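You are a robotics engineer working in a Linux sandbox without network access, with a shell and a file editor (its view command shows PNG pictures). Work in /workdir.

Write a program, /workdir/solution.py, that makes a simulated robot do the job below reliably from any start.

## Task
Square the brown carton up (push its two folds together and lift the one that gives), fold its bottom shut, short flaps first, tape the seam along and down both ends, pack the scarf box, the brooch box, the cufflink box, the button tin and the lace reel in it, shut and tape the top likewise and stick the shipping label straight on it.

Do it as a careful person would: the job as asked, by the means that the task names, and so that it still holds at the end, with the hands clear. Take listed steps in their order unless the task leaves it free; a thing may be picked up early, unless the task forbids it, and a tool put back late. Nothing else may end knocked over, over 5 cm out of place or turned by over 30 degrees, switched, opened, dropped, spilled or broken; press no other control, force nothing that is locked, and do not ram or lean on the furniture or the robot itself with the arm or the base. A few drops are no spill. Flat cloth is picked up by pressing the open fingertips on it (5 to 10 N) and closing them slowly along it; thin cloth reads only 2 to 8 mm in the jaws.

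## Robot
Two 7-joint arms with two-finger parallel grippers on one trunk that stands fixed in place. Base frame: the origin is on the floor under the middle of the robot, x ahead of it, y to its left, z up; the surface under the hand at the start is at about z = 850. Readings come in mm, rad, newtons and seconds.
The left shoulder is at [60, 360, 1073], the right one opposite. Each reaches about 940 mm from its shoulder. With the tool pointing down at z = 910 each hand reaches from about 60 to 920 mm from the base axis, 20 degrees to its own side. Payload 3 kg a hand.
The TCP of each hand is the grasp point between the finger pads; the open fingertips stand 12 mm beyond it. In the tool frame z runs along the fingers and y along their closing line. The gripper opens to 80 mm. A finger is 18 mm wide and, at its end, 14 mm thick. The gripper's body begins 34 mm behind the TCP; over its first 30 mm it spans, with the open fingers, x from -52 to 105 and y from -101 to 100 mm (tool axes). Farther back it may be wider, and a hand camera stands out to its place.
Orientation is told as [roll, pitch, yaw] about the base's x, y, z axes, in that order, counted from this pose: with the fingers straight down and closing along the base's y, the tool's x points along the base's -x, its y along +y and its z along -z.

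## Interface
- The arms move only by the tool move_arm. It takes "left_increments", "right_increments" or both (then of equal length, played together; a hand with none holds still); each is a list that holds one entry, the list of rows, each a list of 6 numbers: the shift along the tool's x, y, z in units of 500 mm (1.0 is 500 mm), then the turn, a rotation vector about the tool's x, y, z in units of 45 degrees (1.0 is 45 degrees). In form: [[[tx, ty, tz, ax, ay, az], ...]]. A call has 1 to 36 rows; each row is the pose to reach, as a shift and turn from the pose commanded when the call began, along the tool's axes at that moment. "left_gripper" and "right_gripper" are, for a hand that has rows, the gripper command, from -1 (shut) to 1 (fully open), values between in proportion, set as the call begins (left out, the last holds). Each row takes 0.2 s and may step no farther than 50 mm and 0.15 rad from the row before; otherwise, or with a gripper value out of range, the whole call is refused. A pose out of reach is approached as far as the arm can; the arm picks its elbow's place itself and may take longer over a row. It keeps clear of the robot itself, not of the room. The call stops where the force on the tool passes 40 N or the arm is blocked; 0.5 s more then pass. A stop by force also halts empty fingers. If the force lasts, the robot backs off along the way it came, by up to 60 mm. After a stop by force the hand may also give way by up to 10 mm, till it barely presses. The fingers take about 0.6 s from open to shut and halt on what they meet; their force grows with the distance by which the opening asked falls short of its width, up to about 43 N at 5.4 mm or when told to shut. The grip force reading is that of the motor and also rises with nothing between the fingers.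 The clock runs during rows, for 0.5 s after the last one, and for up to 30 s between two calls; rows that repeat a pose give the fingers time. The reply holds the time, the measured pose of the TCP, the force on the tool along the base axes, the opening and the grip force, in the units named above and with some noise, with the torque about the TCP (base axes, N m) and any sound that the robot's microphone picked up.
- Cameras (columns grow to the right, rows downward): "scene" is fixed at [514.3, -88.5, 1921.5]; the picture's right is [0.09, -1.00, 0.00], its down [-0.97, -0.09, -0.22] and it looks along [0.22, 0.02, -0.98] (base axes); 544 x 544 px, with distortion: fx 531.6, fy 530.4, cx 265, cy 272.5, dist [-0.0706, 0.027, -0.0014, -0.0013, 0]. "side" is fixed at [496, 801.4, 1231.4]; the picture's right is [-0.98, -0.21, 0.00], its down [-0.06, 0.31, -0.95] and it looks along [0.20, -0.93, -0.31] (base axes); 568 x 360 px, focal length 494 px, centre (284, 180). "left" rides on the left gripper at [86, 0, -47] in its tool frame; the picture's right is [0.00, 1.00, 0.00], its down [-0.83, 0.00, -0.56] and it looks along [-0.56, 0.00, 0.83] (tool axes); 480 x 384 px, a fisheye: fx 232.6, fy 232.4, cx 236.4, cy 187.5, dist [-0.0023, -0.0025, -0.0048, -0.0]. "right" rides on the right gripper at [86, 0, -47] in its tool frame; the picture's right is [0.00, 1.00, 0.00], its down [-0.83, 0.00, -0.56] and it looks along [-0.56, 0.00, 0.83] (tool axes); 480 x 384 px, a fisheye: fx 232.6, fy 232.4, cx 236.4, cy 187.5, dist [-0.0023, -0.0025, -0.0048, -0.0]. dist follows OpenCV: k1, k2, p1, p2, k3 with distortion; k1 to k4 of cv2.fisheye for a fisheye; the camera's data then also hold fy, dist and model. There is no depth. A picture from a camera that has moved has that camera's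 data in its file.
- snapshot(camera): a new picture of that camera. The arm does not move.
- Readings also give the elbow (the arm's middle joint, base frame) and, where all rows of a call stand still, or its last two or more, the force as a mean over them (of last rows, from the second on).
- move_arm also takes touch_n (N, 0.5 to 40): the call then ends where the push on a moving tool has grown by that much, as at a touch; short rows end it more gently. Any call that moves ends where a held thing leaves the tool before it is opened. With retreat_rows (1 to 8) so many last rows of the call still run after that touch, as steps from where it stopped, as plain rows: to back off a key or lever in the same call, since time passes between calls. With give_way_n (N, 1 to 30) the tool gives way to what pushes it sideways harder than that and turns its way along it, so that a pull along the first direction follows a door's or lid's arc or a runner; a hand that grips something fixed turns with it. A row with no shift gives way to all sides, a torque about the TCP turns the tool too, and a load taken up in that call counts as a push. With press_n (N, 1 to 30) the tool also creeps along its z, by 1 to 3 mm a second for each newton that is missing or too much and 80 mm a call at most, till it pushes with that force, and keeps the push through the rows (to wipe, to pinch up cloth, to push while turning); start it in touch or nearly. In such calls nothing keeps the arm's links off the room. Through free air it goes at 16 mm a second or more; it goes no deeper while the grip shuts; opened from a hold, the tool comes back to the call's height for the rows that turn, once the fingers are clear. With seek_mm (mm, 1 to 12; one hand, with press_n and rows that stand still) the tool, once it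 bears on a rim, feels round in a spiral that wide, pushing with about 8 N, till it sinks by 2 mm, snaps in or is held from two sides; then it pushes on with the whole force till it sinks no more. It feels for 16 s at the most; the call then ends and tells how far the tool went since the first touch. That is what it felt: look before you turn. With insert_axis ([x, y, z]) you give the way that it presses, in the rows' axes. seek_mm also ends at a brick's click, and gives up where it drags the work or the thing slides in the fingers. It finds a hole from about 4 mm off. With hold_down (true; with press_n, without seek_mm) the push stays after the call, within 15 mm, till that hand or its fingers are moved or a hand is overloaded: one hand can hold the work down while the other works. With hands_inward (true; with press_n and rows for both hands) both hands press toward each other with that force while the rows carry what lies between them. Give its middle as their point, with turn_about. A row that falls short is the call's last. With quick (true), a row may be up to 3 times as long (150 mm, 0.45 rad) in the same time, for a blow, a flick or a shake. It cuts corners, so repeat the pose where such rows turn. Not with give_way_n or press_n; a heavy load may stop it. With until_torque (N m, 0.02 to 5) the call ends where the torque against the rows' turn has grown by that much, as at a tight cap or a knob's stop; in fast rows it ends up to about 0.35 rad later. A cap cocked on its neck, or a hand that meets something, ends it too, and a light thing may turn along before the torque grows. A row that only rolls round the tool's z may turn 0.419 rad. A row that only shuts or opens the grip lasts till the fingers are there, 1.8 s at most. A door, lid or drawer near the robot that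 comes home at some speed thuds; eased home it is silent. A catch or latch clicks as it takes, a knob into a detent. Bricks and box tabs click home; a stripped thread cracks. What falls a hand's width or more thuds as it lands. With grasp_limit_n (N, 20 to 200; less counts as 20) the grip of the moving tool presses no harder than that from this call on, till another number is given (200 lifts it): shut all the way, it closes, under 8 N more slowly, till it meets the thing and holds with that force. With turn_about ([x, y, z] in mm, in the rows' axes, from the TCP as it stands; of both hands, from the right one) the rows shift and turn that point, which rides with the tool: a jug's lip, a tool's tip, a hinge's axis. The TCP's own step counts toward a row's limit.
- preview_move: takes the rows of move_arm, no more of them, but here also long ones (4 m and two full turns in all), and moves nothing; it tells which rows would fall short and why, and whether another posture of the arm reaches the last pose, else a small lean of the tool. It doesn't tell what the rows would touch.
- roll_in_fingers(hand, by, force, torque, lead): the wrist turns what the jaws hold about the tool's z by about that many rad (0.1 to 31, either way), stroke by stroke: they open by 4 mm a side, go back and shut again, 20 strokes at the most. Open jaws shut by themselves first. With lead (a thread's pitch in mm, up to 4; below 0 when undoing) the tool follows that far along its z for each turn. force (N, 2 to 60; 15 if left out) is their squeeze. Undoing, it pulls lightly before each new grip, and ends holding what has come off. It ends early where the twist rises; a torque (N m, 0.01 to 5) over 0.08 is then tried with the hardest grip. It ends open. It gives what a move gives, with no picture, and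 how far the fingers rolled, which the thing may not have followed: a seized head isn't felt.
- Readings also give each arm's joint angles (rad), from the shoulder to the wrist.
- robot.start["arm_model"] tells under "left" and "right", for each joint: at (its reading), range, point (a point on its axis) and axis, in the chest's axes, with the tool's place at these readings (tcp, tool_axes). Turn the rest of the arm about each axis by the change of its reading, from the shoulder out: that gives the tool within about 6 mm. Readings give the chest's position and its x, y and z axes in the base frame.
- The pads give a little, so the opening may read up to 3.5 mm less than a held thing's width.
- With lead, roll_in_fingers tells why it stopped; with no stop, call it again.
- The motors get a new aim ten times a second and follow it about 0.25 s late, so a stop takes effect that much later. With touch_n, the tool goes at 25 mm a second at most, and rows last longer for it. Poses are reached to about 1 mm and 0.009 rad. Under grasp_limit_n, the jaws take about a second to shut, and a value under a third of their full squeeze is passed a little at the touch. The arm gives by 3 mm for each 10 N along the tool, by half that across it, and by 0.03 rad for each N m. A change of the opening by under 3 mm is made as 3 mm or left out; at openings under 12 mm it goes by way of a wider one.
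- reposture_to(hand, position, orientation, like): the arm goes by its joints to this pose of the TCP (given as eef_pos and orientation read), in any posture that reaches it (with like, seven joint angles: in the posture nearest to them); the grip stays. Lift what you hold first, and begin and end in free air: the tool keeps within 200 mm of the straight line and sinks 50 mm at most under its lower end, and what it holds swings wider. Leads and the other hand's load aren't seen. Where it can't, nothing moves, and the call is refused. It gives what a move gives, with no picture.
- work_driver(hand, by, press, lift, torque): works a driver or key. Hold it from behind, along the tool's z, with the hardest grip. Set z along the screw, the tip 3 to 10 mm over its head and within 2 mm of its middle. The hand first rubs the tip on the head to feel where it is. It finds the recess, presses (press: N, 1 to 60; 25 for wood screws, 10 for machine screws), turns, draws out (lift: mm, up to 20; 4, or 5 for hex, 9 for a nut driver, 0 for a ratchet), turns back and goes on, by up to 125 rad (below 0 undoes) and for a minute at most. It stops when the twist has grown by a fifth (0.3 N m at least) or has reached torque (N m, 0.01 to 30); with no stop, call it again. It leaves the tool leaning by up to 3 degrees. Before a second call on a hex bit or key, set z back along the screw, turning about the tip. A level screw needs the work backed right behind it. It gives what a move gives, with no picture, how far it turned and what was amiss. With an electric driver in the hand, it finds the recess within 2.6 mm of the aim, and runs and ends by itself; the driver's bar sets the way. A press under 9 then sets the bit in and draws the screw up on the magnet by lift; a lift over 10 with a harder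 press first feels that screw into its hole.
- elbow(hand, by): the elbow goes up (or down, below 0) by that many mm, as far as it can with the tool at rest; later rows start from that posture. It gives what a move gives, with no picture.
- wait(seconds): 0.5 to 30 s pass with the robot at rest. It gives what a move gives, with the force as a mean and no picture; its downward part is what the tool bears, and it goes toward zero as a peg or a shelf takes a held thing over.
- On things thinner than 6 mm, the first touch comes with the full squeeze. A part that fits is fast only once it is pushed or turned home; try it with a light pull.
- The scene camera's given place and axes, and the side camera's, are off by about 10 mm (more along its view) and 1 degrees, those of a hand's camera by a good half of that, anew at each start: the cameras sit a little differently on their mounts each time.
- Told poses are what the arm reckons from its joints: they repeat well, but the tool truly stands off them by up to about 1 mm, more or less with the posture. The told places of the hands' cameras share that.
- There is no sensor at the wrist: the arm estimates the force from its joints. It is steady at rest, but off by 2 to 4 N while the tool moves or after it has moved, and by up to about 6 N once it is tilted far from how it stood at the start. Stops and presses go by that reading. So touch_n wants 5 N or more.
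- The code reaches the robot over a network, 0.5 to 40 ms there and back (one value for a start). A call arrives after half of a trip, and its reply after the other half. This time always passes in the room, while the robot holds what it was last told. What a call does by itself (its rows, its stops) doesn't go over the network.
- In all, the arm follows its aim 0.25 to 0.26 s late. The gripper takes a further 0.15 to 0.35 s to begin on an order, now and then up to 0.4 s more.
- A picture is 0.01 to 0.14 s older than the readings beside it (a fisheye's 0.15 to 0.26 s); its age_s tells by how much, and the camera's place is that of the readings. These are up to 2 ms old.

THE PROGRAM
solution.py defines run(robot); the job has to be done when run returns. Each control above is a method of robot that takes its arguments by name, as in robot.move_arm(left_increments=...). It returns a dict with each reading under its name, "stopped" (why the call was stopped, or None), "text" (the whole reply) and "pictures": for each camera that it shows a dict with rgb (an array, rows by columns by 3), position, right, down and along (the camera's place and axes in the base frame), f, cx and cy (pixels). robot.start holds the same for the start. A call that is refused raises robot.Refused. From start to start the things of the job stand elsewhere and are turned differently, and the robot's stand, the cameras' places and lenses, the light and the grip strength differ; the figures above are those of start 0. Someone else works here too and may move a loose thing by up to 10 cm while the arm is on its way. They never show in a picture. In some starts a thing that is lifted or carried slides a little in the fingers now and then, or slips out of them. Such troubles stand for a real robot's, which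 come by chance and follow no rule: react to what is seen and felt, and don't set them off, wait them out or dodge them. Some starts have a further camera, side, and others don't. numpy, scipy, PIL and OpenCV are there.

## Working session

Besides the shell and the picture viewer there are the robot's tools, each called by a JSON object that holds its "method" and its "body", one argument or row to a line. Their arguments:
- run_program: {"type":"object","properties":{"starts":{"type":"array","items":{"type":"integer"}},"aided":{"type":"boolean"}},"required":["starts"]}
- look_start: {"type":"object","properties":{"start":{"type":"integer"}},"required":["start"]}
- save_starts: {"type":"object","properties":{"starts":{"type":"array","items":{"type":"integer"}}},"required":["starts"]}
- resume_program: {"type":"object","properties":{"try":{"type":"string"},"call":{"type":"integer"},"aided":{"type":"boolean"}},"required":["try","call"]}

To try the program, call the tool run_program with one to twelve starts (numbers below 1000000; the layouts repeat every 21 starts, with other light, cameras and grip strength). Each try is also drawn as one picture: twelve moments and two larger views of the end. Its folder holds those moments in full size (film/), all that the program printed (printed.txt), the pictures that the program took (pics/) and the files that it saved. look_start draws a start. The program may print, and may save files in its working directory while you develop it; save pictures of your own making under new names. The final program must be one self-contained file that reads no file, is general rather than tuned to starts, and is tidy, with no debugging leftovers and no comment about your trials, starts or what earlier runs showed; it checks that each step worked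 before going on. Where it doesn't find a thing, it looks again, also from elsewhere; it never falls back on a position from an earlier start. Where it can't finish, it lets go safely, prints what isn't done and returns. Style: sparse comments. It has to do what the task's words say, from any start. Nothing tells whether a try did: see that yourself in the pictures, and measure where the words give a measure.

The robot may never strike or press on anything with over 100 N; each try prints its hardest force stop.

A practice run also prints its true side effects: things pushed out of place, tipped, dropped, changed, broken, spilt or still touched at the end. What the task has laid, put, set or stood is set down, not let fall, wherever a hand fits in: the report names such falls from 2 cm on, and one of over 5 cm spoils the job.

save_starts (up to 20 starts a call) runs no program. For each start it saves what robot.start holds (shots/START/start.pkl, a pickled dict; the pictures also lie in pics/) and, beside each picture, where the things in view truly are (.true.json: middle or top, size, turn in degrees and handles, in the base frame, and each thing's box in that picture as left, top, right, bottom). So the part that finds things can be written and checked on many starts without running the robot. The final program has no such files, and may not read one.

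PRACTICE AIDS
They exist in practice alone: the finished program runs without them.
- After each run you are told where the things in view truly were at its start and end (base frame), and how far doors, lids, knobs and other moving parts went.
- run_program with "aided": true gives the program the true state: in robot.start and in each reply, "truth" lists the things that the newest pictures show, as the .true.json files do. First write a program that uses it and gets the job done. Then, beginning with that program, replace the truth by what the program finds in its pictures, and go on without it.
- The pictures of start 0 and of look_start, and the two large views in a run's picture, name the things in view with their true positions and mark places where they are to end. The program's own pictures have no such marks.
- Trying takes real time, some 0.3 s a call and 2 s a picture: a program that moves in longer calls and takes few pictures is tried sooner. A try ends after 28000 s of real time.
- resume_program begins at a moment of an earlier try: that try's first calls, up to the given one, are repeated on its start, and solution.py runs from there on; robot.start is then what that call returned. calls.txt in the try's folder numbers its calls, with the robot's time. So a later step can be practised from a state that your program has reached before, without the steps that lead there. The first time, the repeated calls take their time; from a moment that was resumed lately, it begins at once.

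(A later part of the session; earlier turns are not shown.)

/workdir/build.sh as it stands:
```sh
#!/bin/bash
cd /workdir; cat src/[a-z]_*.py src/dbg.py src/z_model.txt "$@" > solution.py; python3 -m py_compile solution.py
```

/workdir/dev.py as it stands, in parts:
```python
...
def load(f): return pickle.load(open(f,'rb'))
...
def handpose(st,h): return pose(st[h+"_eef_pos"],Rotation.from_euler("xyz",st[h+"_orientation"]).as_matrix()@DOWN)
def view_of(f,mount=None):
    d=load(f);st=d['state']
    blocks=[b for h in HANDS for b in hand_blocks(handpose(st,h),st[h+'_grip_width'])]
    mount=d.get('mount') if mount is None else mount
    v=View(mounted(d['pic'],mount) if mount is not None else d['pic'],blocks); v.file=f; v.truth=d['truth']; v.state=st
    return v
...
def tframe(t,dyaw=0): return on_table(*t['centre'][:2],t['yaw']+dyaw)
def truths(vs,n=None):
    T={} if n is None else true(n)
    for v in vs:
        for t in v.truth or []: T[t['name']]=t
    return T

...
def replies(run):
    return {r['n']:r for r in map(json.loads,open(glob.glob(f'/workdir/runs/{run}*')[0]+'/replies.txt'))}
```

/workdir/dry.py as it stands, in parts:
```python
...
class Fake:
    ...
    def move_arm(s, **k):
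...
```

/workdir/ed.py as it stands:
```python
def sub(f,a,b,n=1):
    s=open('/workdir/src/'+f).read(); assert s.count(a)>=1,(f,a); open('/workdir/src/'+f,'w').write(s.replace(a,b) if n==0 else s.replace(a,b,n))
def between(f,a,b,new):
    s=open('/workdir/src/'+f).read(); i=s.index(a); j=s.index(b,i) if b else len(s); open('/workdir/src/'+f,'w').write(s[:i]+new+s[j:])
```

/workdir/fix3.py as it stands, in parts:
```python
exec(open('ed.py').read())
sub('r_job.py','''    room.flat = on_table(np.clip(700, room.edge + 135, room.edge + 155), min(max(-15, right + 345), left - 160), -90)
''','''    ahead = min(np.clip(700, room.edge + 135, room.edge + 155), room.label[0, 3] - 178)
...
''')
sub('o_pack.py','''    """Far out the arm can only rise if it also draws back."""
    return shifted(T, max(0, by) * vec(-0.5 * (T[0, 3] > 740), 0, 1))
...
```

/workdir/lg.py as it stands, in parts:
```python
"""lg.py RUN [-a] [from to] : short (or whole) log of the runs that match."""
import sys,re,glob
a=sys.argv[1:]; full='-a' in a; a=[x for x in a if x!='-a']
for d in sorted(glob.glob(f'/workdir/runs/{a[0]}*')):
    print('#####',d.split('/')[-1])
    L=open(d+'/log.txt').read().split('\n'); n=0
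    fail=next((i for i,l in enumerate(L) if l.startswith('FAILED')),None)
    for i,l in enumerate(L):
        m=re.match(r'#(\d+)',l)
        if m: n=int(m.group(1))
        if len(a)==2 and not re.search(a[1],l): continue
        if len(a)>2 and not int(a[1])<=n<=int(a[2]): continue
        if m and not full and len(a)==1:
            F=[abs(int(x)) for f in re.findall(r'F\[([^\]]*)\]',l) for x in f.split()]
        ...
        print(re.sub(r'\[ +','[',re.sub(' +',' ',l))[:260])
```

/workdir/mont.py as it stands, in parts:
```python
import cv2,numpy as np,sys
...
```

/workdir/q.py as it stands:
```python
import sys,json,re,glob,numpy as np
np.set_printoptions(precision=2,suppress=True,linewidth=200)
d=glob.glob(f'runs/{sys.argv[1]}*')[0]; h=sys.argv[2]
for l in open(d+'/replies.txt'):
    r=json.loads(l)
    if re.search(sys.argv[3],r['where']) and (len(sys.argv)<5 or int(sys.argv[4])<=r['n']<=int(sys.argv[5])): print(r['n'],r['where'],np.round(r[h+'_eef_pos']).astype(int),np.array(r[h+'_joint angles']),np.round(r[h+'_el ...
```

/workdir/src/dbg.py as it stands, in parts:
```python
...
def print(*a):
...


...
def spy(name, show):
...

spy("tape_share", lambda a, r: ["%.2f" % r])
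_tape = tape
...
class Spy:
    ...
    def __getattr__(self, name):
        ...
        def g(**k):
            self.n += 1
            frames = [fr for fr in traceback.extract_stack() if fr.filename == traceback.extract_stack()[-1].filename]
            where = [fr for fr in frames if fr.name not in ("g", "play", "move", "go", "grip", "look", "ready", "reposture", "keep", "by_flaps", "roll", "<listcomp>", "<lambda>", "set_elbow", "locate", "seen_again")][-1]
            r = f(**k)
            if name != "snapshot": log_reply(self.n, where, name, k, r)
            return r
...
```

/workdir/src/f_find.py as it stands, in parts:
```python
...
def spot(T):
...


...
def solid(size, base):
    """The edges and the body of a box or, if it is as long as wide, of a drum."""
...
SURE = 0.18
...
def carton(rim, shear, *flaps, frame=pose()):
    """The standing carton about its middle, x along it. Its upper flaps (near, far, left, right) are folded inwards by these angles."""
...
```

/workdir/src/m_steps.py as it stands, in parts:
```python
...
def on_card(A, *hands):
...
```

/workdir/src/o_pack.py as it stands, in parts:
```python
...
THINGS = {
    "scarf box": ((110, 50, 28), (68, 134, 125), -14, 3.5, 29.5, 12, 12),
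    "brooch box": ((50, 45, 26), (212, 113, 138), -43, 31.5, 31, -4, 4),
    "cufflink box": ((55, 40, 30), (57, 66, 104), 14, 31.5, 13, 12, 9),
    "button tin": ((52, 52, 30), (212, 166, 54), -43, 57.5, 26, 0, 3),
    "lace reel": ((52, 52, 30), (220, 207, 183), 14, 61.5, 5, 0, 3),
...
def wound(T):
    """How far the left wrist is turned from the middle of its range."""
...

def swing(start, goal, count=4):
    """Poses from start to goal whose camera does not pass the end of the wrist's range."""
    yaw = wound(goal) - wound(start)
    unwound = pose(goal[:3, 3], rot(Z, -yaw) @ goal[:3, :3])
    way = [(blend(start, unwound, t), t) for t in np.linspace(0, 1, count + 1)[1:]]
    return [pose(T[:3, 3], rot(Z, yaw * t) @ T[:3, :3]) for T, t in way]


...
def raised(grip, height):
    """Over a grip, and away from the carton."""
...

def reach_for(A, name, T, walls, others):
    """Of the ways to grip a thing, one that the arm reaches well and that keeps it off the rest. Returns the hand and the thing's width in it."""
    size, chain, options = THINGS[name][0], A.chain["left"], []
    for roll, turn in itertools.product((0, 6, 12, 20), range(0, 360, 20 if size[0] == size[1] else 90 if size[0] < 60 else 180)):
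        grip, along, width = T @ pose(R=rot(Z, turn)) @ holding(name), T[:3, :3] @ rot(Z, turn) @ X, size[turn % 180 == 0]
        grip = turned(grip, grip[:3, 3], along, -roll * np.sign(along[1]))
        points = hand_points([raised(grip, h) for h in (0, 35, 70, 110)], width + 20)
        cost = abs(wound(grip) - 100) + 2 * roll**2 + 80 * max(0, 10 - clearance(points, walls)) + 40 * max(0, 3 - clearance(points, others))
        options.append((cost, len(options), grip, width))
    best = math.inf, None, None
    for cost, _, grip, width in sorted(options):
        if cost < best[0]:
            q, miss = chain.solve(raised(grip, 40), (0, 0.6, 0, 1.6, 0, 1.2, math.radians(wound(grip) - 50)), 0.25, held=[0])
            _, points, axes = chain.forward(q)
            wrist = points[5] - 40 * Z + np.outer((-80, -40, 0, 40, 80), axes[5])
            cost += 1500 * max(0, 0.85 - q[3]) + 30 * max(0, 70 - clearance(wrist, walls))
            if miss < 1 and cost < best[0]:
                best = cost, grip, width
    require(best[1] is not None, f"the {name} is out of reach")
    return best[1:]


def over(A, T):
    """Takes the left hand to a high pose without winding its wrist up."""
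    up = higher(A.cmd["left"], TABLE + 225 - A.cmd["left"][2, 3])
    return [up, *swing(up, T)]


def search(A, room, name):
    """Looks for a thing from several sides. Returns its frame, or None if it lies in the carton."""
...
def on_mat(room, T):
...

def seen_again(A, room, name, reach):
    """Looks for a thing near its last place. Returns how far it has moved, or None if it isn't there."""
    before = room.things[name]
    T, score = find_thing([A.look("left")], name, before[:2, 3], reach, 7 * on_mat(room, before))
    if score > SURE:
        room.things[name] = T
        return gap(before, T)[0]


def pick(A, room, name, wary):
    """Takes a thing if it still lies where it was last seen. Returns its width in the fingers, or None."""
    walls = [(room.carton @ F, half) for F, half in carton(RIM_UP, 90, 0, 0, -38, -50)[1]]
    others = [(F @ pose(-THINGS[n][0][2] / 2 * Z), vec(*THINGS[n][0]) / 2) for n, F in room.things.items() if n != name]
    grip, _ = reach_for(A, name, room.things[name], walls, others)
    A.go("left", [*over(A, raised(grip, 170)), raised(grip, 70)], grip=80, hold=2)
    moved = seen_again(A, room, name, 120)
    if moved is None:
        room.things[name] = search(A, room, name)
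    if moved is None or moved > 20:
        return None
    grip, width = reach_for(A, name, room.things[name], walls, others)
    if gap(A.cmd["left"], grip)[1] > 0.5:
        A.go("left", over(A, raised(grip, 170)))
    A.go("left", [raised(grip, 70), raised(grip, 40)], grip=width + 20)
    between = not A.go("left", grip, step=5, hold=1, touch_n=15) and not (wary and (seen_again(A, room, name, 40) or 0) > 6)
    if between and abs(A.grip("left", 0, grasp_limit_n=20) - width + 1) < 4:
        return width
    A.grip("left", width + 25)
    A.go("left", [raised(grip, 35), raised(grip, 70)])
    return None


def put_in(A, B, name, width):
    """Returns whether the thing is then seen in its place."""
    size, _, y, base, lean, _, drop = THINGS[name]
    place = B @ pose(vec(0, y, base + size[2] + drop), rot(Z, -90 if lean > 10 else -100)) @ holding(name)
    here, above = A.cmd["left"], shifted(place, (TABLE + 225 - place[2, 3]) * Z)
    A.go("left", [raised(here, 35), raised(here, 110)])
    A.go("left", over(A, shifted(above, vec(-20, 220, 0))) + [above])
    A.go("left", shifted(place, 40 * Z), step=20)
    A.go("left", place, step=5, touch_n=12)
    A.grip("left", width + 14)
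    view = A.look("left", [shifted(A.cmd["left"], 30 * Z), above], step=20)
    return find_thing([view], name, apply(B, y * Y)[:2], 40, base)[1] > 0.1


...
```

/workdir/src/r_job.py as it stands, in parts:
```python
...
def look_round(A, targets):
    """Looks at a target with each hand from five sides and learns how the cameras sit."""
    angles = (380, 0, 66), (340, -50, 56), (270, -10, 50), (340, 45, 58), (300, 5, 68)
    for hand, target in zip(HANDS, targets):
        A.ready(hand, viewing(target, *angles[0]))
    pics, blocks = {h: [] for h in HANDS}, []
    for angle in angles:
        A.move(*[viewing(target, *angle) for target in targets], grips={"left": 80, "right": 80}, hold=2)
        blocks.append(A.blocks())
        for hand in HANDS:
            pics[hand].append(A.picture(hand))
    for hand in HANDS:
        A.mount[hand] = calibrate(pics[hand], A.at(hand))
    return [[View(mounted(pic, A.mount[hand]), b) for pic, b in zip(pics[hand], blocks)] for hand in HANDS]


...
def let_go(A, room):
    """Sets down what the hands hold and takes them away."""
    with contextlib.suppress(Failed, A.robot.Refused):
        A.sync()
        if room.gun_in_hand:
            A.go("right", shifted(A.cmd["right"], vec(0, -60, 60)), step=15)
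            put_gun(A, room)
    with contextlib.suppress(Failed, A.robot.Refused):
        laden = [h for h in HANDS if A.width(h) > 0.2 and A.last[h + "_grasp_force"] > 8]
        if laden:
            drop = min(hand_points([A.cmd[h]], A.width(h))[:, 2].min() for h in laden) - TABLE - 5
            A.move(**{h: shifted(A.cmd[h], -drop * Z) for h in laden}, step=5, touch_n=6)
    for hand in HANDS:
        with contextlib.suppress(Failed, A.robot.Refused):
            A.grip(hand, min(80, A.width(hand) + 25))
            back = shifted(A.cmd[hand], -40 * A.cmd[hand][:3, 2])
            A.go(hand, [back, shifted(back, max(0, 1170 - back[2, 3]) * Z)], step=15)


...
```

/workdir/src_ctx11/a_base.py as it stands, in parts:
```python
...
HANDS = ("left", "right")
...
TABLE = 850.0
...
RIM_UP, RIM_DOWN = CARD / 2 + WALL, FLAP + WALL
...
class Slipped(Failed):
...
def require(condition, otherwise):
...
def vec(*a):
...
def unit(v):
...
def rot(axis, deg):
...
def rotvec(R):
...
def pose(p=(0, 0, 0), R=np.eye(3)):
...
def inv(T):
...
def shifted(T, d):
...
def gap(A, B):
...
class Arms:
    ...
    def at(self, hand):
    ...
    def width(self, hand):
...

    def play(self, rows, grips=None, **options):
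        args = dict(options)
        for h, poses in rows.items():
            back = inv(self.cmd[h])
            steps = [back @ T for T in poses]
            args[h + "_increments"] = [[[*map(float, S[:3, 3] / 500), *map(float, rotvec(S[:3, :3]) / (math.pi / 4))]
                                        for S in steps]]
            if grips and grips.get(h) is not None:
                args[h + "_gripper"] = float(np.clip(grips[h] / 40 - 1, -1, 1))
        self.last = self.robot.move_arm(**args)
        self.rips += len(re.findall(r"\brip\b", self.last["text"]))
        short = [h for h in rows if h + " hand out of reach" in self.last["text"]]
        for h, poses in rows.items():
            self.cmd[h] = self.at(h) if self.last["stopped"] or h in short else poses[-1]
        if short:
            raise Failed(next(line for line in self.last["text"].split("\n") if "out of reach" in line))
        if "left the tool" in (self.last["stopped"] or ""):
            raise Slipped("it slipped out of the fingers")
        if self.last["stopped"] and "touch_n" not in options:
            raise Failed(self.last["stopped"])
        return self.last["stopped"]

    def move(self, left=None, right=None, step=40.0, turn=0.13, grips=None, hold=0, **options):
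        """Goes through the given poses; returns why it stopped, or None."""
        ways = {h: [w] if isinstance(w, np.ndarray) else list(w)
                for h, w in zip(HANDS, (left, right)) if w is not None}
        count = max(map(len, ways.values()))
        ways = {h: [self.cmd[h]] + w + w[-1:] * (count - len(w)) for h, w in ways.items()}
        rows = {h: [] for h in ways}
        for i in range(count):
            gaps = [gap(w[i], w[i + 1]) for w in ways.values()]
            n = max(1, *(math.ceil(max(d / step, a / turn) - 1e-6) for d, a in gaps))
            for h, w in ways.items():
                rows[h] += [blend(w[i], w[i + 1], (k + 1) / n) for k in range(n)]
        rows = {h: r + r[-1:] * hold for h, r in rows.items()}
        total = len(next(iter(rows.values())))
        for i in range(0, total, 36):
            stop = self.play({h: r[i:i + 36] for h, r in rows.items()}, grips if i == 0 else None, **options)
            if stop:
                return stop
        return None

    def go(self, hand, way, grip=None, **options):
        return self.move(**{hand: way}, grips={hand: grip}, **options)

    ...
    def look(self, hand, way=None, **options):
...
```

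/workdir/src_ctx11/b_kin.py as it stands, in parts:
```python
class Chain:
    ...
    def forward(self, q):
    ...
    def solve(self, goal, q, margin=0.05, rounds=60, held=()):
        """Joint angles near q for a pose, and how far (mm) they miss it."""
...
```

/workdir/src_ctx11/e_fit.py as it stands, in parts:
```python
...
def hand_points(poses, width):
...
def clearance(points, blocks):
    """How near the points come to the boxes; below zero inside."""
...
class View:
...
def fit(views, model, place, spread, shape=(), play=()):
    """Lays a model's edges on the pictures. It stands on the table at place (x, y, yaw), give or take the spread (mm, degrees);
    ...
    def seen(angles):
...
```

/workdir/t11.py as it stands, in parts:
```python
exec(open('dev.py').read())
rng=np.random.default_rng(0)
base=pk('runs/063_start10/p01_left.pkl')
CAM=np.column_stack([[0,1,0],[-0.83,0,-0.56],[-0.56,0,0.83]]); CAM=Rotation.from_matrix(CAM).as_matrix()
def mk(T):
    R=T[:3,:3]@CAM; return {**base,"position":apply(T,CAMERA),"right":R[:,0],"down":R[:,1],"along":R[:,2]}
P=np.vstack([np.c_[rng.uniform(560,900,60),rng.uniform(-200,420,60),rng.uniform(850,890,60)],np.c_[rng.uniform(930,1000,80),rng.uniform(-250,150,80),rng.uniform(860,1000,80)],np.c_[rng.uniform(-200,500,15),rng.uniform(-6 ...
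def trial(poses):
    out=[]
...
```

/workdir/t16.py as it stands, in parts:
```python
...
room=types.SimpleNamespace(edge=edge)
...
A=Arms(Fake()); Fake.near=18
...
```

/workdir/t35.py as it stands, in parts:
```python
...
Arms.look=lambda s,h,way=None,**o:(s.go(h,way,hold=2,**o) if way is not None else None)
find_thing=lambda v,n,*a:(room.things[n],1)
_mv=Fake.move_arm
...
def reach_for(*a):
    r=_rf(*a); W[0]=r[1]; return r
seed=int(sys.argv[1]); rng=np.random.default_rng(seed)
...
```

```bash
cd /workdir && cat > fix4.py <<'E'
exec(open('ed.py').read())
between('a_base.py','    def play(self','    def move(self','''    def play(self, rows, grips, **options):
        """Plays the rows in one call. Returns how many of them were done; one that falls a little short is the last."""
        args = dict(options)
        for h, poses in rows.items():
            steps = [inv(self.cmd[h]) @ T for T in poses]
            args[h + "_increments"] = [[[*map(float, S[:3, 3] / 500), *map(float, rotvec(S[:3, :3]) / (math.pi / 4))] for S in steps]]
            if grips.get(h) is not None:
                args[h + "_gripper"] = float(np.clip(grips[h] / 40 - 1, -1, 1))
        self.last = self.robot.move_arm(**args)
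        text, stopped = self.last["text"], self.last["stopped"]
        self.rips += len(re.findall(r"\\brip\\b", text))
        short = dict(re.findall(r"(left|right) hand out of reach\\D*(\\d+)", text))
        done = min(map(int, short.values()), default=len(poses))
        for h, poses in rows.items():
            self.cmd[h] = self.at(h) if stopped or h in short else poses[done - 1]
        if "left the tool" in (stopped or ""):
            raise Slipped("it slipped out of the fingers")
        require(not stopped or "touch_n" in options, stopped)
        for h in short:
            distance, angle = gap(self.cmd[h], rows[h][done - 1])
            require(distance < 35 and angle < 0.2, f"the {h} arm doesn't reach its goal")
        return done

''')
between('a_base.py','        total = len(next(iter(rows.values())))','    def go(self','''        done = self.play({h: r[:36] for h, r in rows.items()}, grips or {}, **options)
        rest = {h: r[done:] for h, r in rows.items() if r[done:]}
        return self.last["stopped"] or (self.move(**rest, step=step, turn=turn, **options) if rest else None)

''')
sub('o_pack.py','def swing(start, goal, count=4):','def swing(start, goal, count=6):')
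sub('o_pack.py','''def reach_for(A, name''','''def posture(A, T):
    """The left arm's joints at a pose, and how far (mm) they miss it."""
    return A.chain["left"].solve(T, (0, 0.6, 0, 1.6, 0, 1.2, math.radians(wound(T) - 50)), 0.1, held=[0])


def in_reach(A, T):
    """The pose, drawn back until the left arm isn't stretched."""
    while posture(A, T)[0][3] < 0.75 and T[0, 3] > 500:
        T = shifted(T, -15 * X)
    return T


def reach_for(A, name''')
between('o_pack.py','            q, miss = chain.solve(raised(grip, 40)','            if miss < 1 and cost','''            q, miss = posture(A, raised(grip, 25))
            _, points, axes = chain.forward(q)
            wrist = points[5] - 25 * Z + np.outer((-80, -40, 0, 40, 80), axes[5])
            cost += 1500 * max(0, 0.4 - min(*(q - chain.low), *(chain.high - q))) + 30 * max(0, 70 - clearance(wrist, walls))
''')
sub('o_pack.py','''    return [up, *swing(up, T)]''','''    return [in_reach(A, P) for P in (up, *swing(up, T))]''')
sub('o_pack.py','''[*over(A, raised(grip, 170)), raised(grip, 70)], grip=80''','''[*over(A, raised(grip, 170)), in_reach(A, raised(grip, 70))], grip=80''')
sub('o_pack.py','''    A.go("left", [raised(grip, 70), raised(grip, 40)], grip=width + 20)''','''    A.go("left", [in_reach(A, raised(grip, 70)), raised(grip, 35)], grip=width + 20)''')
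sub('o_pack.py','''    A.go("left", [raised(grip, 35), raised(grip, 70)])''','''    A.go("left", [raised(grip, 35), in_reach(A, raised(grip, 70))])''')
sub('o_pack.py','''[raised(here, 35), raised(here, 110)]''','''[raised(here, 35), in_reach(A, raised(here, 110))]''')
between('r_job.py','''    with contextlib.suppress(Failed, A.robot.Refused):
        laden''','''    for hand in HANDS:
        with contextlib''','''    laden = [h for h in HANDS if A.width(h) > 0.15 and A.last[h + "_grasp_force"] > 8]
    for hands in [laden] if laden and on_card(A, *laden) else zip(laden):
        with contextlib.suppress(Failed, A.robot.Refused):
            drop = min(hand_points([A.cmd[h]], A.width(h))[:, 2].min() for h in hands) - TABLE - 5
            A.move(**{h: shifted(A.cmd[h], -drop * Z) for h in hands}, step=5, touch_n=6)
''')
sub('dbg.py','"play", "move",','"play", "move", "<dictcomp>",')
E
python3 fix4.py; grep -h "out of reach" runs/0[67]*/log.txt | sed 's/.*\/\/ \(left\|right\) hand/\1 hand/; s/ :: .*//' | cut -c1-170 | sort | uniq | head -12; (for s in 0 1; do python3 t35.py $s > /tmp/t35_$s.txt 2>&1 & done; wait;for s in 2 3; do python3 t35.py $s > /tmp/t35_$s.txt 2>&1 & done; wait); tail -n 30 /tmp/t35_*.txt | cut -c1-170
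```

```text
ENDS right hand out of reach, approached as far as the arm can: row 5 (row 5: the arm is stretched; short by 3.0 mm and 0.017 rad)
ENDS right hand out of reach, approached as far as the arm can: row 6 (row 6: the arm is stretched; short by 4.0 mm and 0.017 rad)
ENDS right hand out of reach, approached as far as the arm can: row 6 (row 6: the arm is stretched; short by 6.0 mm and 0.017 rad)
ENDS right hand out of reach, approached as far as the arm can: row 6 (row 6: the arm is stretched; short by 8.0 mm and 0.017 rad)
ENDS right hand out of reach, approached as far as the arm can: row 7 (row 7: the arm is stretched; short by 6.0 mm and 0.017 rad)
FAILED ['main:1418', 'shut_bottom:1179', 'fold_flaps:862', 'fold_short:830', 'move:157'] right hand out of reach, approached as far as the arm can: row 1 (row 1: the arm 
FAILED ['main:1456', 'tape_bottom:1285', 'tape:1278', 'tape_seam:1001', 'tape_end:972', 'roll:964', 'go:177', 'move:171'] right hand out of reach, approached as far as th
FAILED ['main:1640', 'fill:1416', 'pack:1241', 'put_in:1228', 'go:178', 'move:172'] left hand out of reach, approached as far as the arm can: row 2 (row 2: the arm is str
left hand out of reach, approached as far as the arm can: row 1 (row 1: the arm is stretched; short by 12.0 mm and 0.0 rad)
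left hand out of reach, approached as far as the arm can: row 2 (row 2: the arm is stretched; short by 10.0 mm and 0.0 rad)
right hand out of reach, approached as far as the arm can: row 1
right hand out of reach, approached as far as the arm can: row 1 (row 1: the arm would meet the other arm; short by 4.0 mm and 0.017 rad)
==> /tmp/t35_0.txt <==
8 scarf box [885. 260. -90.] 2   !! left miss 0 q4 0.55 j2 0.38 [885. 254. 880.] [-0.2  1.4  0.6  0.5 -0.1  1.2  1.5] pick:128:between = not A.go("left", grip, step=5, ho
9 scarf box [885. 260. -90.] 2   !! left miss 0 q4 0.55 j2 0.38 [885. 254. 880.] [-0.2  1.4  0.6  0.5 -0.1  1.2  1.5] pick:128:between = not A.go("left", grip, step=5, ho
10 scarf box [885. 260. -90.] 2   !! left miss 0 q4 0.55 j2 0.38 [885. 254. 880.] [-0.2  1.4  0.6  0.5 -0.1  1.2  1.5] pick:128:between = not A.go("left", grip, step=5, h

==> /tmp/t35_1.txt <==
8 scarf box [946. 247. -73.] FAILED the scarf box is out of reach
8 cufflink box [871. 187. -86.] 1   !! left miss 0 q4 0.49 j7 0.31 [ 806.  233. 1054.] [-0.4  0.7  0.7  1.4 -0.5  1.  -2.5] pick:118:A.go("left", [*over(A, raised(grip, 1

==> /tmp/t35_2.txt <==
2 lace reel [952. 337.  89.] FAILED the lace reel is out of reach
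3 cufflink box [ 702.  137. -109.] 1   !! left miss 2 q4 0.49 j7 0.03 [705. 160. 954.] [ 0.   0.5  0.4  1.7 -0.5  1.1 -1.3] pick:118:A.go("left", [*over(A, raised(grip, 1
6 cufflink box [851. 237.  16.] 1   !! left miss 0 q4 0.49 j7 0.05 [ 786.  282. 1054.] [-0.7  0.9  1.3  1.4 -1.1  1.3 -2.1] pick:118:A.go("left", [*over(A, raised(grip, 1
8 scarf box [948. 320. -81.] FAILED the scarf box is out of reach
8 cufflink box [ 881.  187. -108.] 1   !! left miss 7 q4 0.49 j7 0.31 [ 815.  230. 1054.] [ 0.1  0.6  0.   1.3 -0.   1.  -3.2] pick:118:A.go("left", [*over(A, raised(grip

==> /tmp/t35_3.txt <==
0 cufflink box [841. 205.  18.] 1   !! left miss 2 q4 0.49 j7 0.03 [ 779.  252. 1054.] [ 0.1  0.5  0.1  1.5 -0.2  1.  -2.4] pick:118:A.go("left", [*over(A, raised(grip, 1
6 lace reel [891. 144.  40.] 1   !! left miss 14 q4 0.49 j7 0.06 [891. 157. 951.] [ 0.2  1.  -0.   0.9  0.   0.9 -1.8] pick:118:A.go("left", [*over(A, raised(grip, 170)),
15 scarf box [948. 248. -80.] FAILED the scarf box is out of reach
```

```bash
cd /workdir && cat > fix5.py <<'E'
exec(open('ed.py').read())
sub('o_pack.py','posture(A, raised(grip, 25))','posture(A, grip)')
sub('o_pack.py','points[5] - 25 * Z + np.outer','points[5] + np.outer')
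sub('o_pack.py','cost += 1500 * max(0, 0.4 - min(','cost += 3000 * max(0, 0.35 - min(')
E
python3 fix5.py; sed -i 's/    r=_rf(\*a); W\[0\]=r\[1\]; return r/    r=_rf(*a); W[0]=r[1]; RO[a[1]]=(round(abs(math.degrees(math.asin(r[0][2,1])))),round(posture(a[0],r[0])[0][3],2)); return r/; s/^W=\[0\]; /W=[0]; RO={}; /' t35.py; echo "    if not seed: print(n,[(a,float(b)) for a,b in RO.values()])" >> t35.py; (for s in 0 2; do python3 t35.py $s > /tmp/t35_$s.txt 2>&1 & done; wait); cat /tmp/t35_[02].txt | cut -c1-150; python3 q.py 075_start30 left 'pick' 192 215
```

```text
0 [(0, 1.06), (0, 1.91), (0, 0.98), (0, 1.15), (0, 0.83)]
1 [(0, 1.71), (0, 1.55), (0, 1.52), (0, 1.3), (0, 1.23)]
2 [(0, 1.84), (0, 1.44), (0, 1.46), (0, 1.12), (6, 0.92)]
3 [(6, 0.98), (0, 1.07), (0, 1.72), (0, 1.58), (0, 2.07)]
4 [(0, 0.96), (0, 1.8), (0, 1.49), (0, 1.75), (0, 1.53)]
5 [(0, 0.89), (0, 1.55), (0, 1.48), (0, 1.85), (0, 1.76)]
6 [(0, 1.23), (0, 1.98), (0, 1.12), (0, 1.23), (0, 0.93)]
7 [(0, 2.01), (0, 1.65), (0, 1.46), (0, 1.17), (0, 1.07)]
8 [(12, 0.89), (0, 1.29), (0, 0.84), (0, 1.29), (0, 1.64)]
9 [(12, 0.89), (0, 1.29), (0, 0.84), (0, 1.29), (0, 1.64)]
10 [(12, 0.89), (0, 1.29), (0, 0.84), (0, 1.29), (0, 1.64)]
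11 [(0, 1.04), (0, 1.23), (0, 1.86), (0, 0.87), (0, 1.75)]
12 [(0, 1.05), (0, 1.6), (0, 1.23), (0, 1.59), (0, 1.82)]
13 [(0, 2.1), (0, 1.74), (0, 1.57), (0, 1.05), (0, 1.22)]
14 [(6, 0.88), (0, 1.08), (0, 1.76), (0, 1.11), (0, 2.0)]
15 [(12, 0.88), (0, 1.24), (0, 0.95), (0, 1.27), (0, 1.68)]
16 [(0, 2.09), (0, 1.8), (0, 1.65), (0, 0.88), (0, 1.32)]
17 [(0, 2.03), (0, 1.69), (0, 1.71), (0, 0.95), (0, 1.15)]
18 [(0, 1.16), (0, 1.41), (0, 1.97), (0, 0.92), (0, 1.88)]
19 [(0, 1.37), (0, 2.05), (0, 1.31), (0, 1.42), (0, 1.23)]
20 [(0, 1.1), (0, 1.49), (0, 1.75), (0, 1.67), (0, 2.06)]
2 lace reel [952. 337.  89.] FAILED the lace reel is out of reach
3 cufflink box [ 702.  137. -109.] 1   !! left miss 2 q4 0.49 j7 0.03 [705. 160. 954.] [ 0.   0.5  0.4  1.7 -0.5  1.1 -1.3] pick:118:A.go("left", [*ov
6 cufflink box [851. 237.  16.] 1   !! left miss 0 q4 0.49 j7 0.05 [ 786.  282. 1054.] [-0.7  0.9  1.3  1.4 -1.1  1.3 -2.1] pick:118:A.go("left", [*ov
8 scarf box [948. 320. -81.] FAILED the scarf box is out of reach
200 pick:1204 [883 268 950] [-0.27  1.07  0.57  0.93  0.04  1.02  1.48] [ 372  400 1163]
202 pick:1213 [890 254 921] [-0.22  1.16  0.55  0.84  0.03  1.01  1.48] [ 379  387 1136]
203 pick:1214 [890 253 882] [-0.21  1.21  0.54  0.84  0.03  0.97  1.45] [ 382  385 1119]
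205 pick:1217 [890 253 882] [-0.21  1.21  0.54  0.84  0.03  0.97  1.45] [ 383  385 1118]
206 pick:1218 [890 267 951] [-0.25  1.13  0.59  0.83 -0.01  1.06  1.5 ] [ 376  394 1147]
207 pick:1204 [885 236 951] [-0.23  1.09  0.58  0.9   0.    1.    1.53] [ 375  386 1157]
209 pick:1204 [885 266 951] [-0.26  1.08  0.57  0.91  0.02  1.03  1.49] [ 373  398 1159]
211 pick:1213 [885 255 922] [-0.24  1.12  0.56  0.92  0.02  0.98  1.48] [ 376  393 1147]
212 pick:1214 [885 252 882] [-0.23  1.18  0.55  0.91  0.03  0.94  1.45] [ 380  391 1129]
214 pick:1217 [885 253 883] [-0.23  1.18  0.55  0.9   0.03  0.94  1.46] [ 381  390 1128]
215 pick:1218 [885 266 951] [-0.27  1.09  0.59  0.9   0.    1.03  1.49] [ 373  399 1158]
```

```bash
cd /workdir && for s in 30 32 33 34; do python3 lg.py 075_start$s | awk '/=== 5/,/=== 6/' | sed 's/ :: .*//; s/ cpu.*//; s/SEEN //; s/thing //' | cut -c1-110 | awk '{printf "%s | ", $0} END {print ""}' | sed 's/ box//g; s/score //g' | cut -c1-1500; done
```

```text
=== 5 fill t=427.8 | p23 scarf [889.9 259.4 -90. ] err [0.6 4.9 -0. ] 0.38 | p24 scarf [885.9 229.6 90.5] err [30.4 0.9 0.5] 0.28 | p25 scarf [884.9 259. -90. ] err [1. -0.1 -0. ] 0.35 | p26 scarf [885.4 259.5 -90. ] err [0.5 0.4 -0. ] 0.38 | p27 scarf [839.4 229.3 -89.6] err [30.7 -45.6 0.4] 0.22 | p28 scarf [885.2 259.4 -90. ] err [0.6 0.2 -0. ] 0.33 | p29 scarf [890.4 259.4 -89.6] err [0.6 5.4 0.4] 0.37 | p30 scarf [661.5 -55.4 67.2] err [4.7 0.3 0.2] 0.40 | p31 brooch [800. 307.5 -89.4] err [0.5 0. 0.6] 0.48 | p32 brooch [800. 307.5 -89.4] err [0.5 0. 0.6] 0.31 | p33 brooch [655.2 -79.1 66.4] err [-0. 0.2 -0.6] 0.33 | p34 cufflink [800.5 212. -89.3] err [0. 0.5 0.7] 0.31 | p35 cufflink [800.5 211.5 90.1] err [0.5 0.5 0.1] 0.22 | p36 cufflink [675.5 -27.1 66.6] err [0.7 -1.4 -0.4] 0.30 | p37 button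 tin [716. 307. 0.] err [1. -1. -90.] 0.38 | p38 button tin [715. 307.5 0. ] err [0.5 -2. -90. ] 0.18 | p39 button tin [655.2 -80.1 0. ] err [0.6 -1.2 63. ] 0.42 | p40 lace reel [716.5 211.5 0. ] err [0.5 -0.5 -90. ] 0.41 | p41 lace reel [716.5 211.5 0. ] err [0.5 -0.5 -90. ] 0.19 | p42 lace reel [677.5 -27.6 0. ] err [0.7 0.3 73. ] 0.50 | === 6 shut_top t=577.5 | 
=== 5 fill t=405.1 | p23 scarf [707.6 192.5 -16.6] err [0.3 0.6 0.4] 0.36 | p24 scarf [717.6 224.2 72.2] err [-0. -32.7 89.2] 0.10 | p25 scarf [665. -70.4 66.4] err [4.8 -0.1 -0.6] 0.42 | p26 brooch [778.5 259. -16.2] err [0.2 1.1 0.8] 0.51 | p27 brooch [779. 259.5 -17. ] err [-0.1 0.5 -0. ] 0.37 | #212 444s put_in:1227 |l [766 292 971] F[1 0 0] w0.0 // stopped in row 4 (left hand): the held left the tool;  | p28 brooch [785. 274.5 -17.9] err [-3.2 -3.5 -1.9] 0.32 | p28 brooch [779.5 272.5 -17.9] err [1.6 -0.1 -1.9] 0.32 | p29 brooch [781.5 271. -16.2] err [-0.8 0.8 -0.2] 0.50 | p30 brooch [782. 270.5 -16.2] err [-1.4 1.2 -0.2] 0.39 | p31 brooch [655.7 -94.1 -23. ] err [-0.2 1.2 0. ] 0.22 | p32 cufflink [687. 287.5 -16.8] err [-0.1 0.5 0.2] 0.27 | p33 cufflink [687. 288. -16.8] err [0. 0. 0.2] 0.20 | p34 cufflink [677. -40.7 -21.9] err [1.1 0.1 1.1] 0.34 | p35 button tin [803. 338.5 0. ] err [-0.4 1.4 17. ] 0.44 | p36 button tin [803. 337.5 0. ] err [-0.7 2.4 17. ] 0.19 | p37 button tin [656.7 -94.6 0. ] err [0.8 1.2 30. ] 0.43 | p38 lace reel [710.5 366.5 0. ] err [0. 1.6 17. ] 0.44 | p39 lace reel [710. 365.5 0. ] err [0.2 2.7 17. ] 0.26 | p40 lace reel [678.5 -41.2 0. ] err [0.5 1.2 0. ] 0.48 | === 6 shut_top t=553.2 | 
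=== 5 fill t=410.5 | p23 scarf [839.7 250.2 93.8] err [-0.2 -0.3 0.8] 0.39 | p24 scarf [845. 229.7 93.4] err [20.5 3.9 0.4] 0.23 | p25 scarf [839.7 249.7 93.4] err [0.3 -0.3 0.4] 0.32 | p26 scarf [839.2 250.2 -86.3] err [-0.2 -0.7 0.7] 0.36 | p27 scarf [845.4 219.6 93.4] err [30.6 3.8 0.4] 0.22 | p28 scarf [839.2 249.9 93.8] err [0.1 -0.8 0.8] 0.32 | p29 scarf [839.6 249.9 -86.3] err [0. -0.4 0.7] 0.38 | p30 scarf [685.9 -55.9 67.2] err [3.1 0.1 0.2] 0.43 | p31 brooch [751.5 293. -86.9] err [-0. -0.5 0.1] 0.45 | p32 brooch [752. 293. -86.] err [0. 0. 1.] 0.26 | p33 brooch [675.7 -79.6 67.3] err [-0.3 -0.4 0.3] 0.34 | p34 cufflink [757.5 197.5 -85.9] err [0.5 -0.5 1.1] 0.32 | p35 cufflink [757. 198. -86.8] err [-0.1 -1. 0.2] 0.22 | p36 cufflink [698. -30.1 -22.7] err [0. -0.1 0.3] 0.31 | p37 button tin [668.5 288. 0. ] err [-0. -0.5 87. ] 0.39 | p38 button tin [668.5 288.5 0. ] err [-0.5 -0.5 87. ] 0.18 | p39 button tin [675.2 -81.1 0. ] err [0.5 -1.2 60. ] 0.41 | p40 lace reel [674.5 192. 0. ] err [-0. -0.5 87. ] 0.41 | p41 lace reel [673. 190. 0.] err [1.9 -2.1 87. ] 0.17 | p42 lace reel [698.5 -28.6 0. ] err [-0.6 -0.4 69. ] 0.48 | === 6 shut_top t=561.3 | 
=== 5 fill t=410.3 | p23 scarf [644.7 240.1 -79.7] err [-0.8 0.5 0.3] 0.36 | p24 scarf [637.9 246.5 -79.7] err [6.6 6. 0.3] 0.24 | p25 scarf [644.9 239.9 -80.1] err [-1. 0.2 -0.1] 0.35 | p26 scarf [645.2 210.9 -80.1] err [-29.7 5. -0.1] 0.15 | p27 scarf [664.6 -57.4 68. ] err [-5. 0.5 1. ] 0.29 | p28 brooch [736.5 207. -80.1] err [-1.1 -0.3 -0.1] 0.43 | p29 brooch [736.5 205.5 -80.9] err [-2.5 -0.1 -0.9] 0.17 | #218 461s put_in:1227 |l [734 247 987] F[1 0 2] w27.3 // stopped in row 4 (left hand): the held left the tool; | p30 brooch [732. 243.5 -75.8] err [1.2 -1.3 1.2] 0.38 | p30 brooch [728.5 242.5 -75.8] err [1.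 2.3 1.2] 0.36 | p31 brooch [731.5 241.5 -76.7] err [-0.6 -0.4 0.3] 0.43 | p32 brooch [731.5 240. -75.8] err [-2.1 -0. 1.2] 0.19 | p33 brooch [654.7 -81.2 67.3] err [-0.7 1.1 0.3] 0.14 | p34 cufflink [719.5 301.5 -79.2] err [-0.4 0.6 0.8] 0.27 | p35 cufflink [721. 301.5 -79.2] err [-0.7 -0.9 0.8] 0.21 | p36 cufflink [678. -27.8 -23.6] err [-0.3 0.7 0.4] 0.31 | p37 button tin [819. 220.5 0. ] err [-1.7 -0.7 80. ] 0.30 | p38 button tin [819. 217.5 0. ] err [-4.6 -0.2 80. ] 0.18 | p39 button tin [654.2 -81.7 0. ] err [-1.8 0.7 -87. ] 0.22 | p40 lace reel [801.5 315.5 0. ] err [-0.4 0.6 80. ] 0.35 | p41 lace reel [799.5 313.5 0. ] err [-2. 2.9 80. ] 0.23 | p42 lace reel [677. -28.3 0. ] err [-0.7 1.5 63. ] 0.52 | === 6 shut_top t=572.1 | 
```

```bash
cd /workdir && cat > t36.py <<'E'
exec(open('dev.py').read())
rows=[]
for d in sorted(glob.glob('runs/07[45]*')):
    for f in sorted(glob.glob(d+'/p*_left.pkl')):
        D=load(f); st=D['state']
        if not (st['left_eef_pos'][2]<895 and st['left_grip_width']>50): continue
        v=view_of(f); Tt=truths([v])
        c=[(np.hypot(*(np.array(Tt[k]['centre'][:2])-st['left_eef_pos'][:2])),k) for k in THINGS if k in Tt]
        if not c: continue
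        name=min(c)[1]; size=THINGS[name][0]; T=tframe(Tt[name]); model=solid(size,7); rnd=size[0]==size[1]
        s=lambda P:fit([v],model,spot(P),(0,0))[2]
        def loc(P): return max(s(P@pose(vec(a,b,0))) for a in (-2,0,2) for b in (-2,0,2))
        G=T@pose(vec(0,0,0)); h=handpose(st,'left'); al=unit(vec(*np.cross(h[:3,1],Z)[:2],0))
        print(d[-2:],f[-12:-9],name[:6],'true %.2f'%loc(T),'along',' '.join('%.2f'%loc(shifted(T,a*al)) for a in (-40,-30,-20,-10,10,20,30,40)),'across',' '.join('%.2f'%loc(shifted(T,a*np.cross(Z,al))) for a in (-40,-10,10,40)))
E
python3 t36.py | sort -k3,3 | awk '$3=="scarf" || NR%3==0'
```

```text
28 p32 brooch true 0.45 along 0.12 0.18 0.31 0.26 0.29 0.21 0.15 0.15 across 0.16 0.18 0.21 0.16
32 p27 brooch true 0.45 along 0.12 0.13 0.22 0.27 0.29 0.20 0.12 0.16 across 0.07 0.20 0.22 0.11
34 p29 brooch true 0.25 along 0.07 0.11 0.24 0.17 0.17 0.14 0.11 0.08 across 0.16 0.14 0.14 0.14
23 p54 button true 0.27 along 0.11 0.10 0.10 0.16 0.10 0.06 0.06 0.03 across 0.03 0.12 0.10 0.05
29 p34 button true 0.29 along 0.05 0.09 0.07 0.18 0.10 0.09 0.06 0.06 across 0.06 0.11 0.14 0.05
33 p38 button true 0.31 along 0.06 0.07 0.12 0.15 0.10 0.07 0.09 0.06 across 0.05 0.10 0.11 0.04
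23 p51 cuffli true 0.35 along 0.09 0.12 0.15 0.18 0.20 0.14 0.21 0.17 across 0.20 0.18 0.17 0.10
30 p35 cuffli true 0.43 along 0.12 0.24 0.28 0.27 0.25 0.23 0.24 0.14 across 0.25 0.17 0.18 0.12
34 p35 cuffli true 0.32 along 0.13 0.06 0.20 0.21 0.16 0.32 0.26 0.11 across 0.14 0.22 0.20 0.07
28 p44 lace r true 0.39 along 0.07 0.10 0.13 0.10 0.08 0.09 0.12 0.07 across 0.05 0.12 0.11 0.08
32 p39 lace r true 0.49 along 0.08 0.08 0.11 0.07 0.09 0.08 0.06 0.04 across 0.13 0.12 0.10 0.06
22 p26 scarf  true 0.50 along 0.32 0.38 0.41 0.41 0.38 0.31 0.27 0.28 across 0.12 0.17 0.16 0.05
23 p45 scarf  true 0.34 along 0.19 0.25 0.26 0.25 0.34 0.26 0.26 0.25 across 0.17 0.12 0.14 0.08
28 p26 scarf  true 0.52 along 0.25 0.37 0.34 0.35 0.45 0.24 0.22 0.18 across 0.18 0.23 0.25 0.10
28 p29 scarf  true 0.58 along 0.26 0.40 0.37 0.40 0.52 0.31 0.27 0.25 across 0.19 0.26 0.27 0.10
29 p25 scarf  true 0.59 along 0.27 0.32 0.36 0.36 0.50 0.29 0.30 0.28 across 0.13 0.27 0.26 0.13
30 p24 scarf  true 0.47 along 0.22 0.31 0.31 0.32 0.34 0.26 0.26 0.26 across 0.08 0.14 0.18 0.11
30 p27 scarf  true 0.50 along 0.29 0.37 0.38 0.38 0.39 0.28 0.26 0.28 across 0.10 0.15 0.18 0.12
32 p24 scarf  true 0.31 along 0.20 0.29 0.20 0.18 0.28 0.18 0.22 0.21 across 0.07 0.16 0.19 0.18
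33 p24 scarf  true 0.39 along 0.21 0.25 0.31 0.30 0.39 0.28 0.29 0.25 across 0.06 0.11 0.11 0.12
33 p27 scarf  true 0.37 along 0.18 0.21 0.25 0.25 0.31 0.24 0.25 0.23 across 0.06 0.15 0.13 0.09
34 p24 scarf  true 0.31 along 0.17 0.30 0.22 0.24 0.28 0.19 0.17 0.17 across 0.09 0.10 0.15 0.08
34 p26 scarf  true 0.29 along 0.19 0.29 0.22 0.23 0.26 0.17 0.15 0.14 across 0.09 0.11 0.13 0.07
35 p24 scarf  true 0.50 along 0.31 0.40 0.36 0.34 0.38 0.25 0.24 0.23 across 0.08 0.20 0.19 0.12
```

```bash
cd /workdir && cat > fix6.py <<'E'
exec(open('ed.py').read())
between('o_pack.py','def seen_again(','def put_in(','''def stays(view, name, T, base):
    """Whether the thing's edges fit that place about as well as any place near it."""
    here, near = (fit([view], solid(THINGS[name][0], base), spot(T), spread)[2] for spread in ((2, 2), (45, 20)))
    return here > 0.85 * near


def pick(A, room, name, wary):
    """Takes a thing if it still lies where it was last seen. Returns its width in the fingers, or None."""
    walls = [(room.carton @ F, half) for F, half in carton(RIM_UP, 90, 0, 0, -38, -50)[1]]
    others = [(F @ pose(-THINGS[n][0][2] / 2 * Z), vec(*THINGS[n][0]) / 2) for n, F in room.things.items() if n != name]
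    before = room.things[name]
    grip, _ = reach_for(A, name, before, walls, others)
    view = A.look("left", [*over(A, raised(grip, 170)), in_reach(A, raised(grip, 70))], grip=80)
    base = 7 * on_mat(room, before)
    T, score = find_thing([view], name, before[:2, 3], 120, base)
    room.things[name] = T if score > SURE else search(A, room, name)
    if score <= SURE or gap(before, T)[0] > 20:
        return None
    grip, width = reach_for(A, name, T, walls, others)
    if gap(A.cmd["left"], grip)[1] > 0.5:
        A.go("left", over(A, raised(grip, 170)))
    A.go("left", [in_reach(A, raised(grip, 70)), raised(grip, 35)], grip=width + 20)
    between = not A.go("left", grip, step=5, hold=1, touch_n=15) and (not wary or stays(A.look("left"), name, T, base))
    if between and abs(A.grip("left", 0, grasp_limit_n=20) - width + 1) < 4:
        return width
    A.grip("left", width + 25)
    A.go("left", [raised(grip, 35), in_reach(A, raised(grip, 70))])
    return None


''')
sub('dbg.py','spy("tape_share"','spy("stays", lambda a, r: [a[1], r])\nspy("tape_share"')
E
python3 fix6.py; python3 - <<'E'
s=open('/workdir/t36.py').read()
i=s.index("        print(d[-2:]")
s=s[:i]+'''        rng=np.random.default_rng(0)
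        ok=[stays(v,name,T@pose(vec(*rng.normal(0,1.5,2),0),rot(Z,rng.normal(0,1))),7) for _ in range(4)]
        bad=[stays(v,name,shifted(T,a*al),7) for a in (-60,-40,-25,-15,15,25,40,60)]
        rows.append((name,ok,bad))
for k in THINGS:
    R=[r for r in rows if r[0]==k]; print(k,len(R),'accept true',np.mean([r[1] for r in R]).round(2),'accept moved',np.mean([r[2] for r in R],0))
'''
open('/workdir/t37.py','w').write(s)
E
python3 t37.py; sed -i 's/^find_thing=lambda v,n,\*a:(room.things\[n\],1)/&; stays=lambda *a:True/' t16.py t35.py; python3 t16.py 10 551 -445 | grep -v "~~ arms" | cut -c1-170
```

```text
scarf box 13 accept true 0.96 accept moved [0.08 0.69 0.38 0.23 0.77 0.   0.   0.62]
brooch box 10 accept true 1.0 accept moved [0.  0.  0.1 0.  0.  0.  0.1 0.6]
cufflink box 8 accept true 0.94 accept moved [0.   0.   0.   0.   0.   0.12 0.12 0.5 ]
button tin 9 accept true 0.86 accept moved [0.   0.   0.   0.67 0.   0.   0.   0.11]
lace reel 8 accept true 0.94 accept moved [0.   0.   0.   0.38 0.   0.   0.   0.  ]
[665. -15. -90.] [672. -40. -11.]
== open_carton 7 1
== shut_bottom 108 36
== tape_bottom 204 91
== turn_up 300 130
== fill 357 151
== shut_top 466 201
== tape_top 576 262
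  !! right miss 0 q4 2.66 j5 0.05 [ 376.   19. 1048.] [ 0.3 -0.3  0.5  2.7  2.8  0.8 -0.8] roll:72:A.go("right", [rolling(B, x, top + z, slope) for x, z, slope
  !! right miss 0 q4 2.73 j5 0.05 [ 385.   17. 1006.] [ 0.3 -0.2  0.5  2.7  2.8  0.9 -0.9] roll:72:A.go("right", [rolling(B, x, top + z, slope) for x, z, slope
== label 673 302
```

```bash
cd /workdir && cat > t38.py <<'E'
exec(open('dev.py').read())
import os
for d in sorted(glob.glob('runs/07[2-9]*')+glob.glob('runs/08*')):
    if not os.path.exists(d+'/replies.txt'): continue
    last={}; prev=None
    for l in open(d+'/replies.txt'):
        r=json.loads(l)
        for t in r.get('truth') or []:
            k=t['name']
            if k in THINGS or k in('red tape gun','shipping label'):
                c=np.array(t['centre'])
                if k in last and np.linalg.norm(c-last[k][0])>5 and abs(c[2]-last[k][0][2])<3 and last[k][0][1]>100 or (k in last and k not in THINGS and np.linalg.norm(c-last[k][0])>8 and r['where'].split(':')[0] not in 'drag_gun take_gun put_gun tape_seam tape_end take_label stick_label tape'.split()):
                    if k not in THINGS or c[2]<880: print(d[5:],r['n'],r['where'],k,last[k][0].round(),c.round(),'t %.0f-%.0f'%(last[k][1],r['clock']),'hand from %.0f to %.0f'%(last[k][2],np.linalg.norm(c-r['left_eef_pos'])))
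                last[k]=c,r['clock'],np.linalg.norm(c-r['left_eef_pos'])
E
python3 t38.py | cut -c1-170 | head -30
```

```text
072_start22 219 pack:1098 lace reel [784. 197. 873.] [786. 192. 873.] t 482-485 hand from 86 to 91
073_start24 357 reach_out:1188 shipping label [ 866. -437. 1047.] [ 653. -438. 1118.] t 755-758 hand from 779 to 703
073_start24 358 reach_out:1188 shipping label [ 653. -438. 1118.] [ 656. -204. 1127.] t 758-764 hand from 703 to 476
073_start27 195 pick:1134 brooch box [687. 191. 871.] [697. 251. 871.] t 419-424 hand from 366 to 86
073_start27 367 reach_out:1188 shipping label [ 801. -424. 1049.] [ 653. -424. 1122.] t 769-771 hand from 740 to 688
073_start27 368 reach_out:1188 shipping label [ 653. -424. 1122.] [ 655. -201. 1129.] t 771-778 hand from 688 to 473
073_start37 228 pick:1134 button tin [778. 318. 873.] [725. 328. 873.] t 493-498 hand from 419 to 96
073_start37 369 reach_out:1188 shipping label [ 793. -274. 1044.] [ 659. -275. 1116.] t 782-784 hand from 604 to 546
073_start37 370 reach_out:1188 shipping label [ 659. -275. 1116.] [ 659. -169. 1126.] t 784-786 hand from 546 to 444
074_start22 411 let_go:1454 shipping label [ 743. -494. 1129.] [ 707. -499. 1173.] t 821-822 hand from 781 to 773
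074_start28 254 put_in:1223 button tin [819. 223. 873.] [760. 170. 872.] t 524-526 hand from 8 to 151
074_start28 429 let_go:1449 shipping label [ 659. -329. 1125.] [ 659. -330.  948.] t 857-864 hand from 598 to 637
074_start28 430 let_go:1449 shipping label [ 659. -330.  948.] [ 666. -331.  876.] t 864-869 hand from 637 to 668
074_start28 434 let_go:1454 shipping label [ 662. -331.  870.] [ 618. -328. 1125.] t 873-878 hand from 688 to 593
074_start29 397 let_go:1449 shipping label [ 660. -331. 1124.] [ 660. -331.  948.] t 796-803 hand from 599 to 637
074_start29 398 let_go:1449 shipping label [ 660. -331.  948.] [ 667. -332.  875.] t 803-808 hand from 637 to 669
074_start29 402 let_go:1454 shipping label [ 663. -331.  870.] [ 619. -331. 1123.] t 812-816 hand from 688 to 596
075_start30 222 pick:1215 scarf box [885. 260. 872.] [891. 260. 872.] t 464-466 hand from 14 to 12
075_start31 27 square_up:726 shipping label [ 843. -321.  925.] [ 843. -320.  934.] t 38-42 hand from 467 to 458
075_start31 28 square_up:727 shipping label [ 843. -320.  934.] [ 843. -321.  925.] t 42-46 hand from 458 to 458
075_start31 42 square_up:726 shipping label [ 843. -321.  925.] [ 843. -320.  934.] t 85-89 hand from 471 to 460
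075_start31 43 square_up:727 shipping label [ 843. -320.  934.] [ 843. -321.  925.] t 89-93 hand from 460 to 460
075_start31 57 square_up:726 shipping label [ 843. -321.  925.] [ 843. -319.  933.] t 132-136 hand from 471 to 459
075_start31 58 square_up:727 shipping label [ 843. -319.  933.] [ 843. -320.  925.] t 136-140 hand from 459 to 459
075_start31 72 square_up:726 shipping label [ 843. -320.  925.] [ 843. -319.  934.] t 178-182 hand from 470 to 459
075_start31 73 square_up:727 shipping label [ 843. -319.  934.] [ 843. -320.  925.] t 182-186 hand from 459 to 459
075_start32 212 put_in:1227 brooch box [779. 260. 871.] [781. 272. 871.] t 442-444 hand from 12 to 103
075_start34 218 put_in:1227 brooch box [737. 208. 871.] [731. 242. 871.] t 459-461 hand from 11 to 116
```

```bash
cd /workdir && ./build.sh && python3 -c "import ast;ast.parse(open('solution.py').read())"
```

```text
(no output)
```

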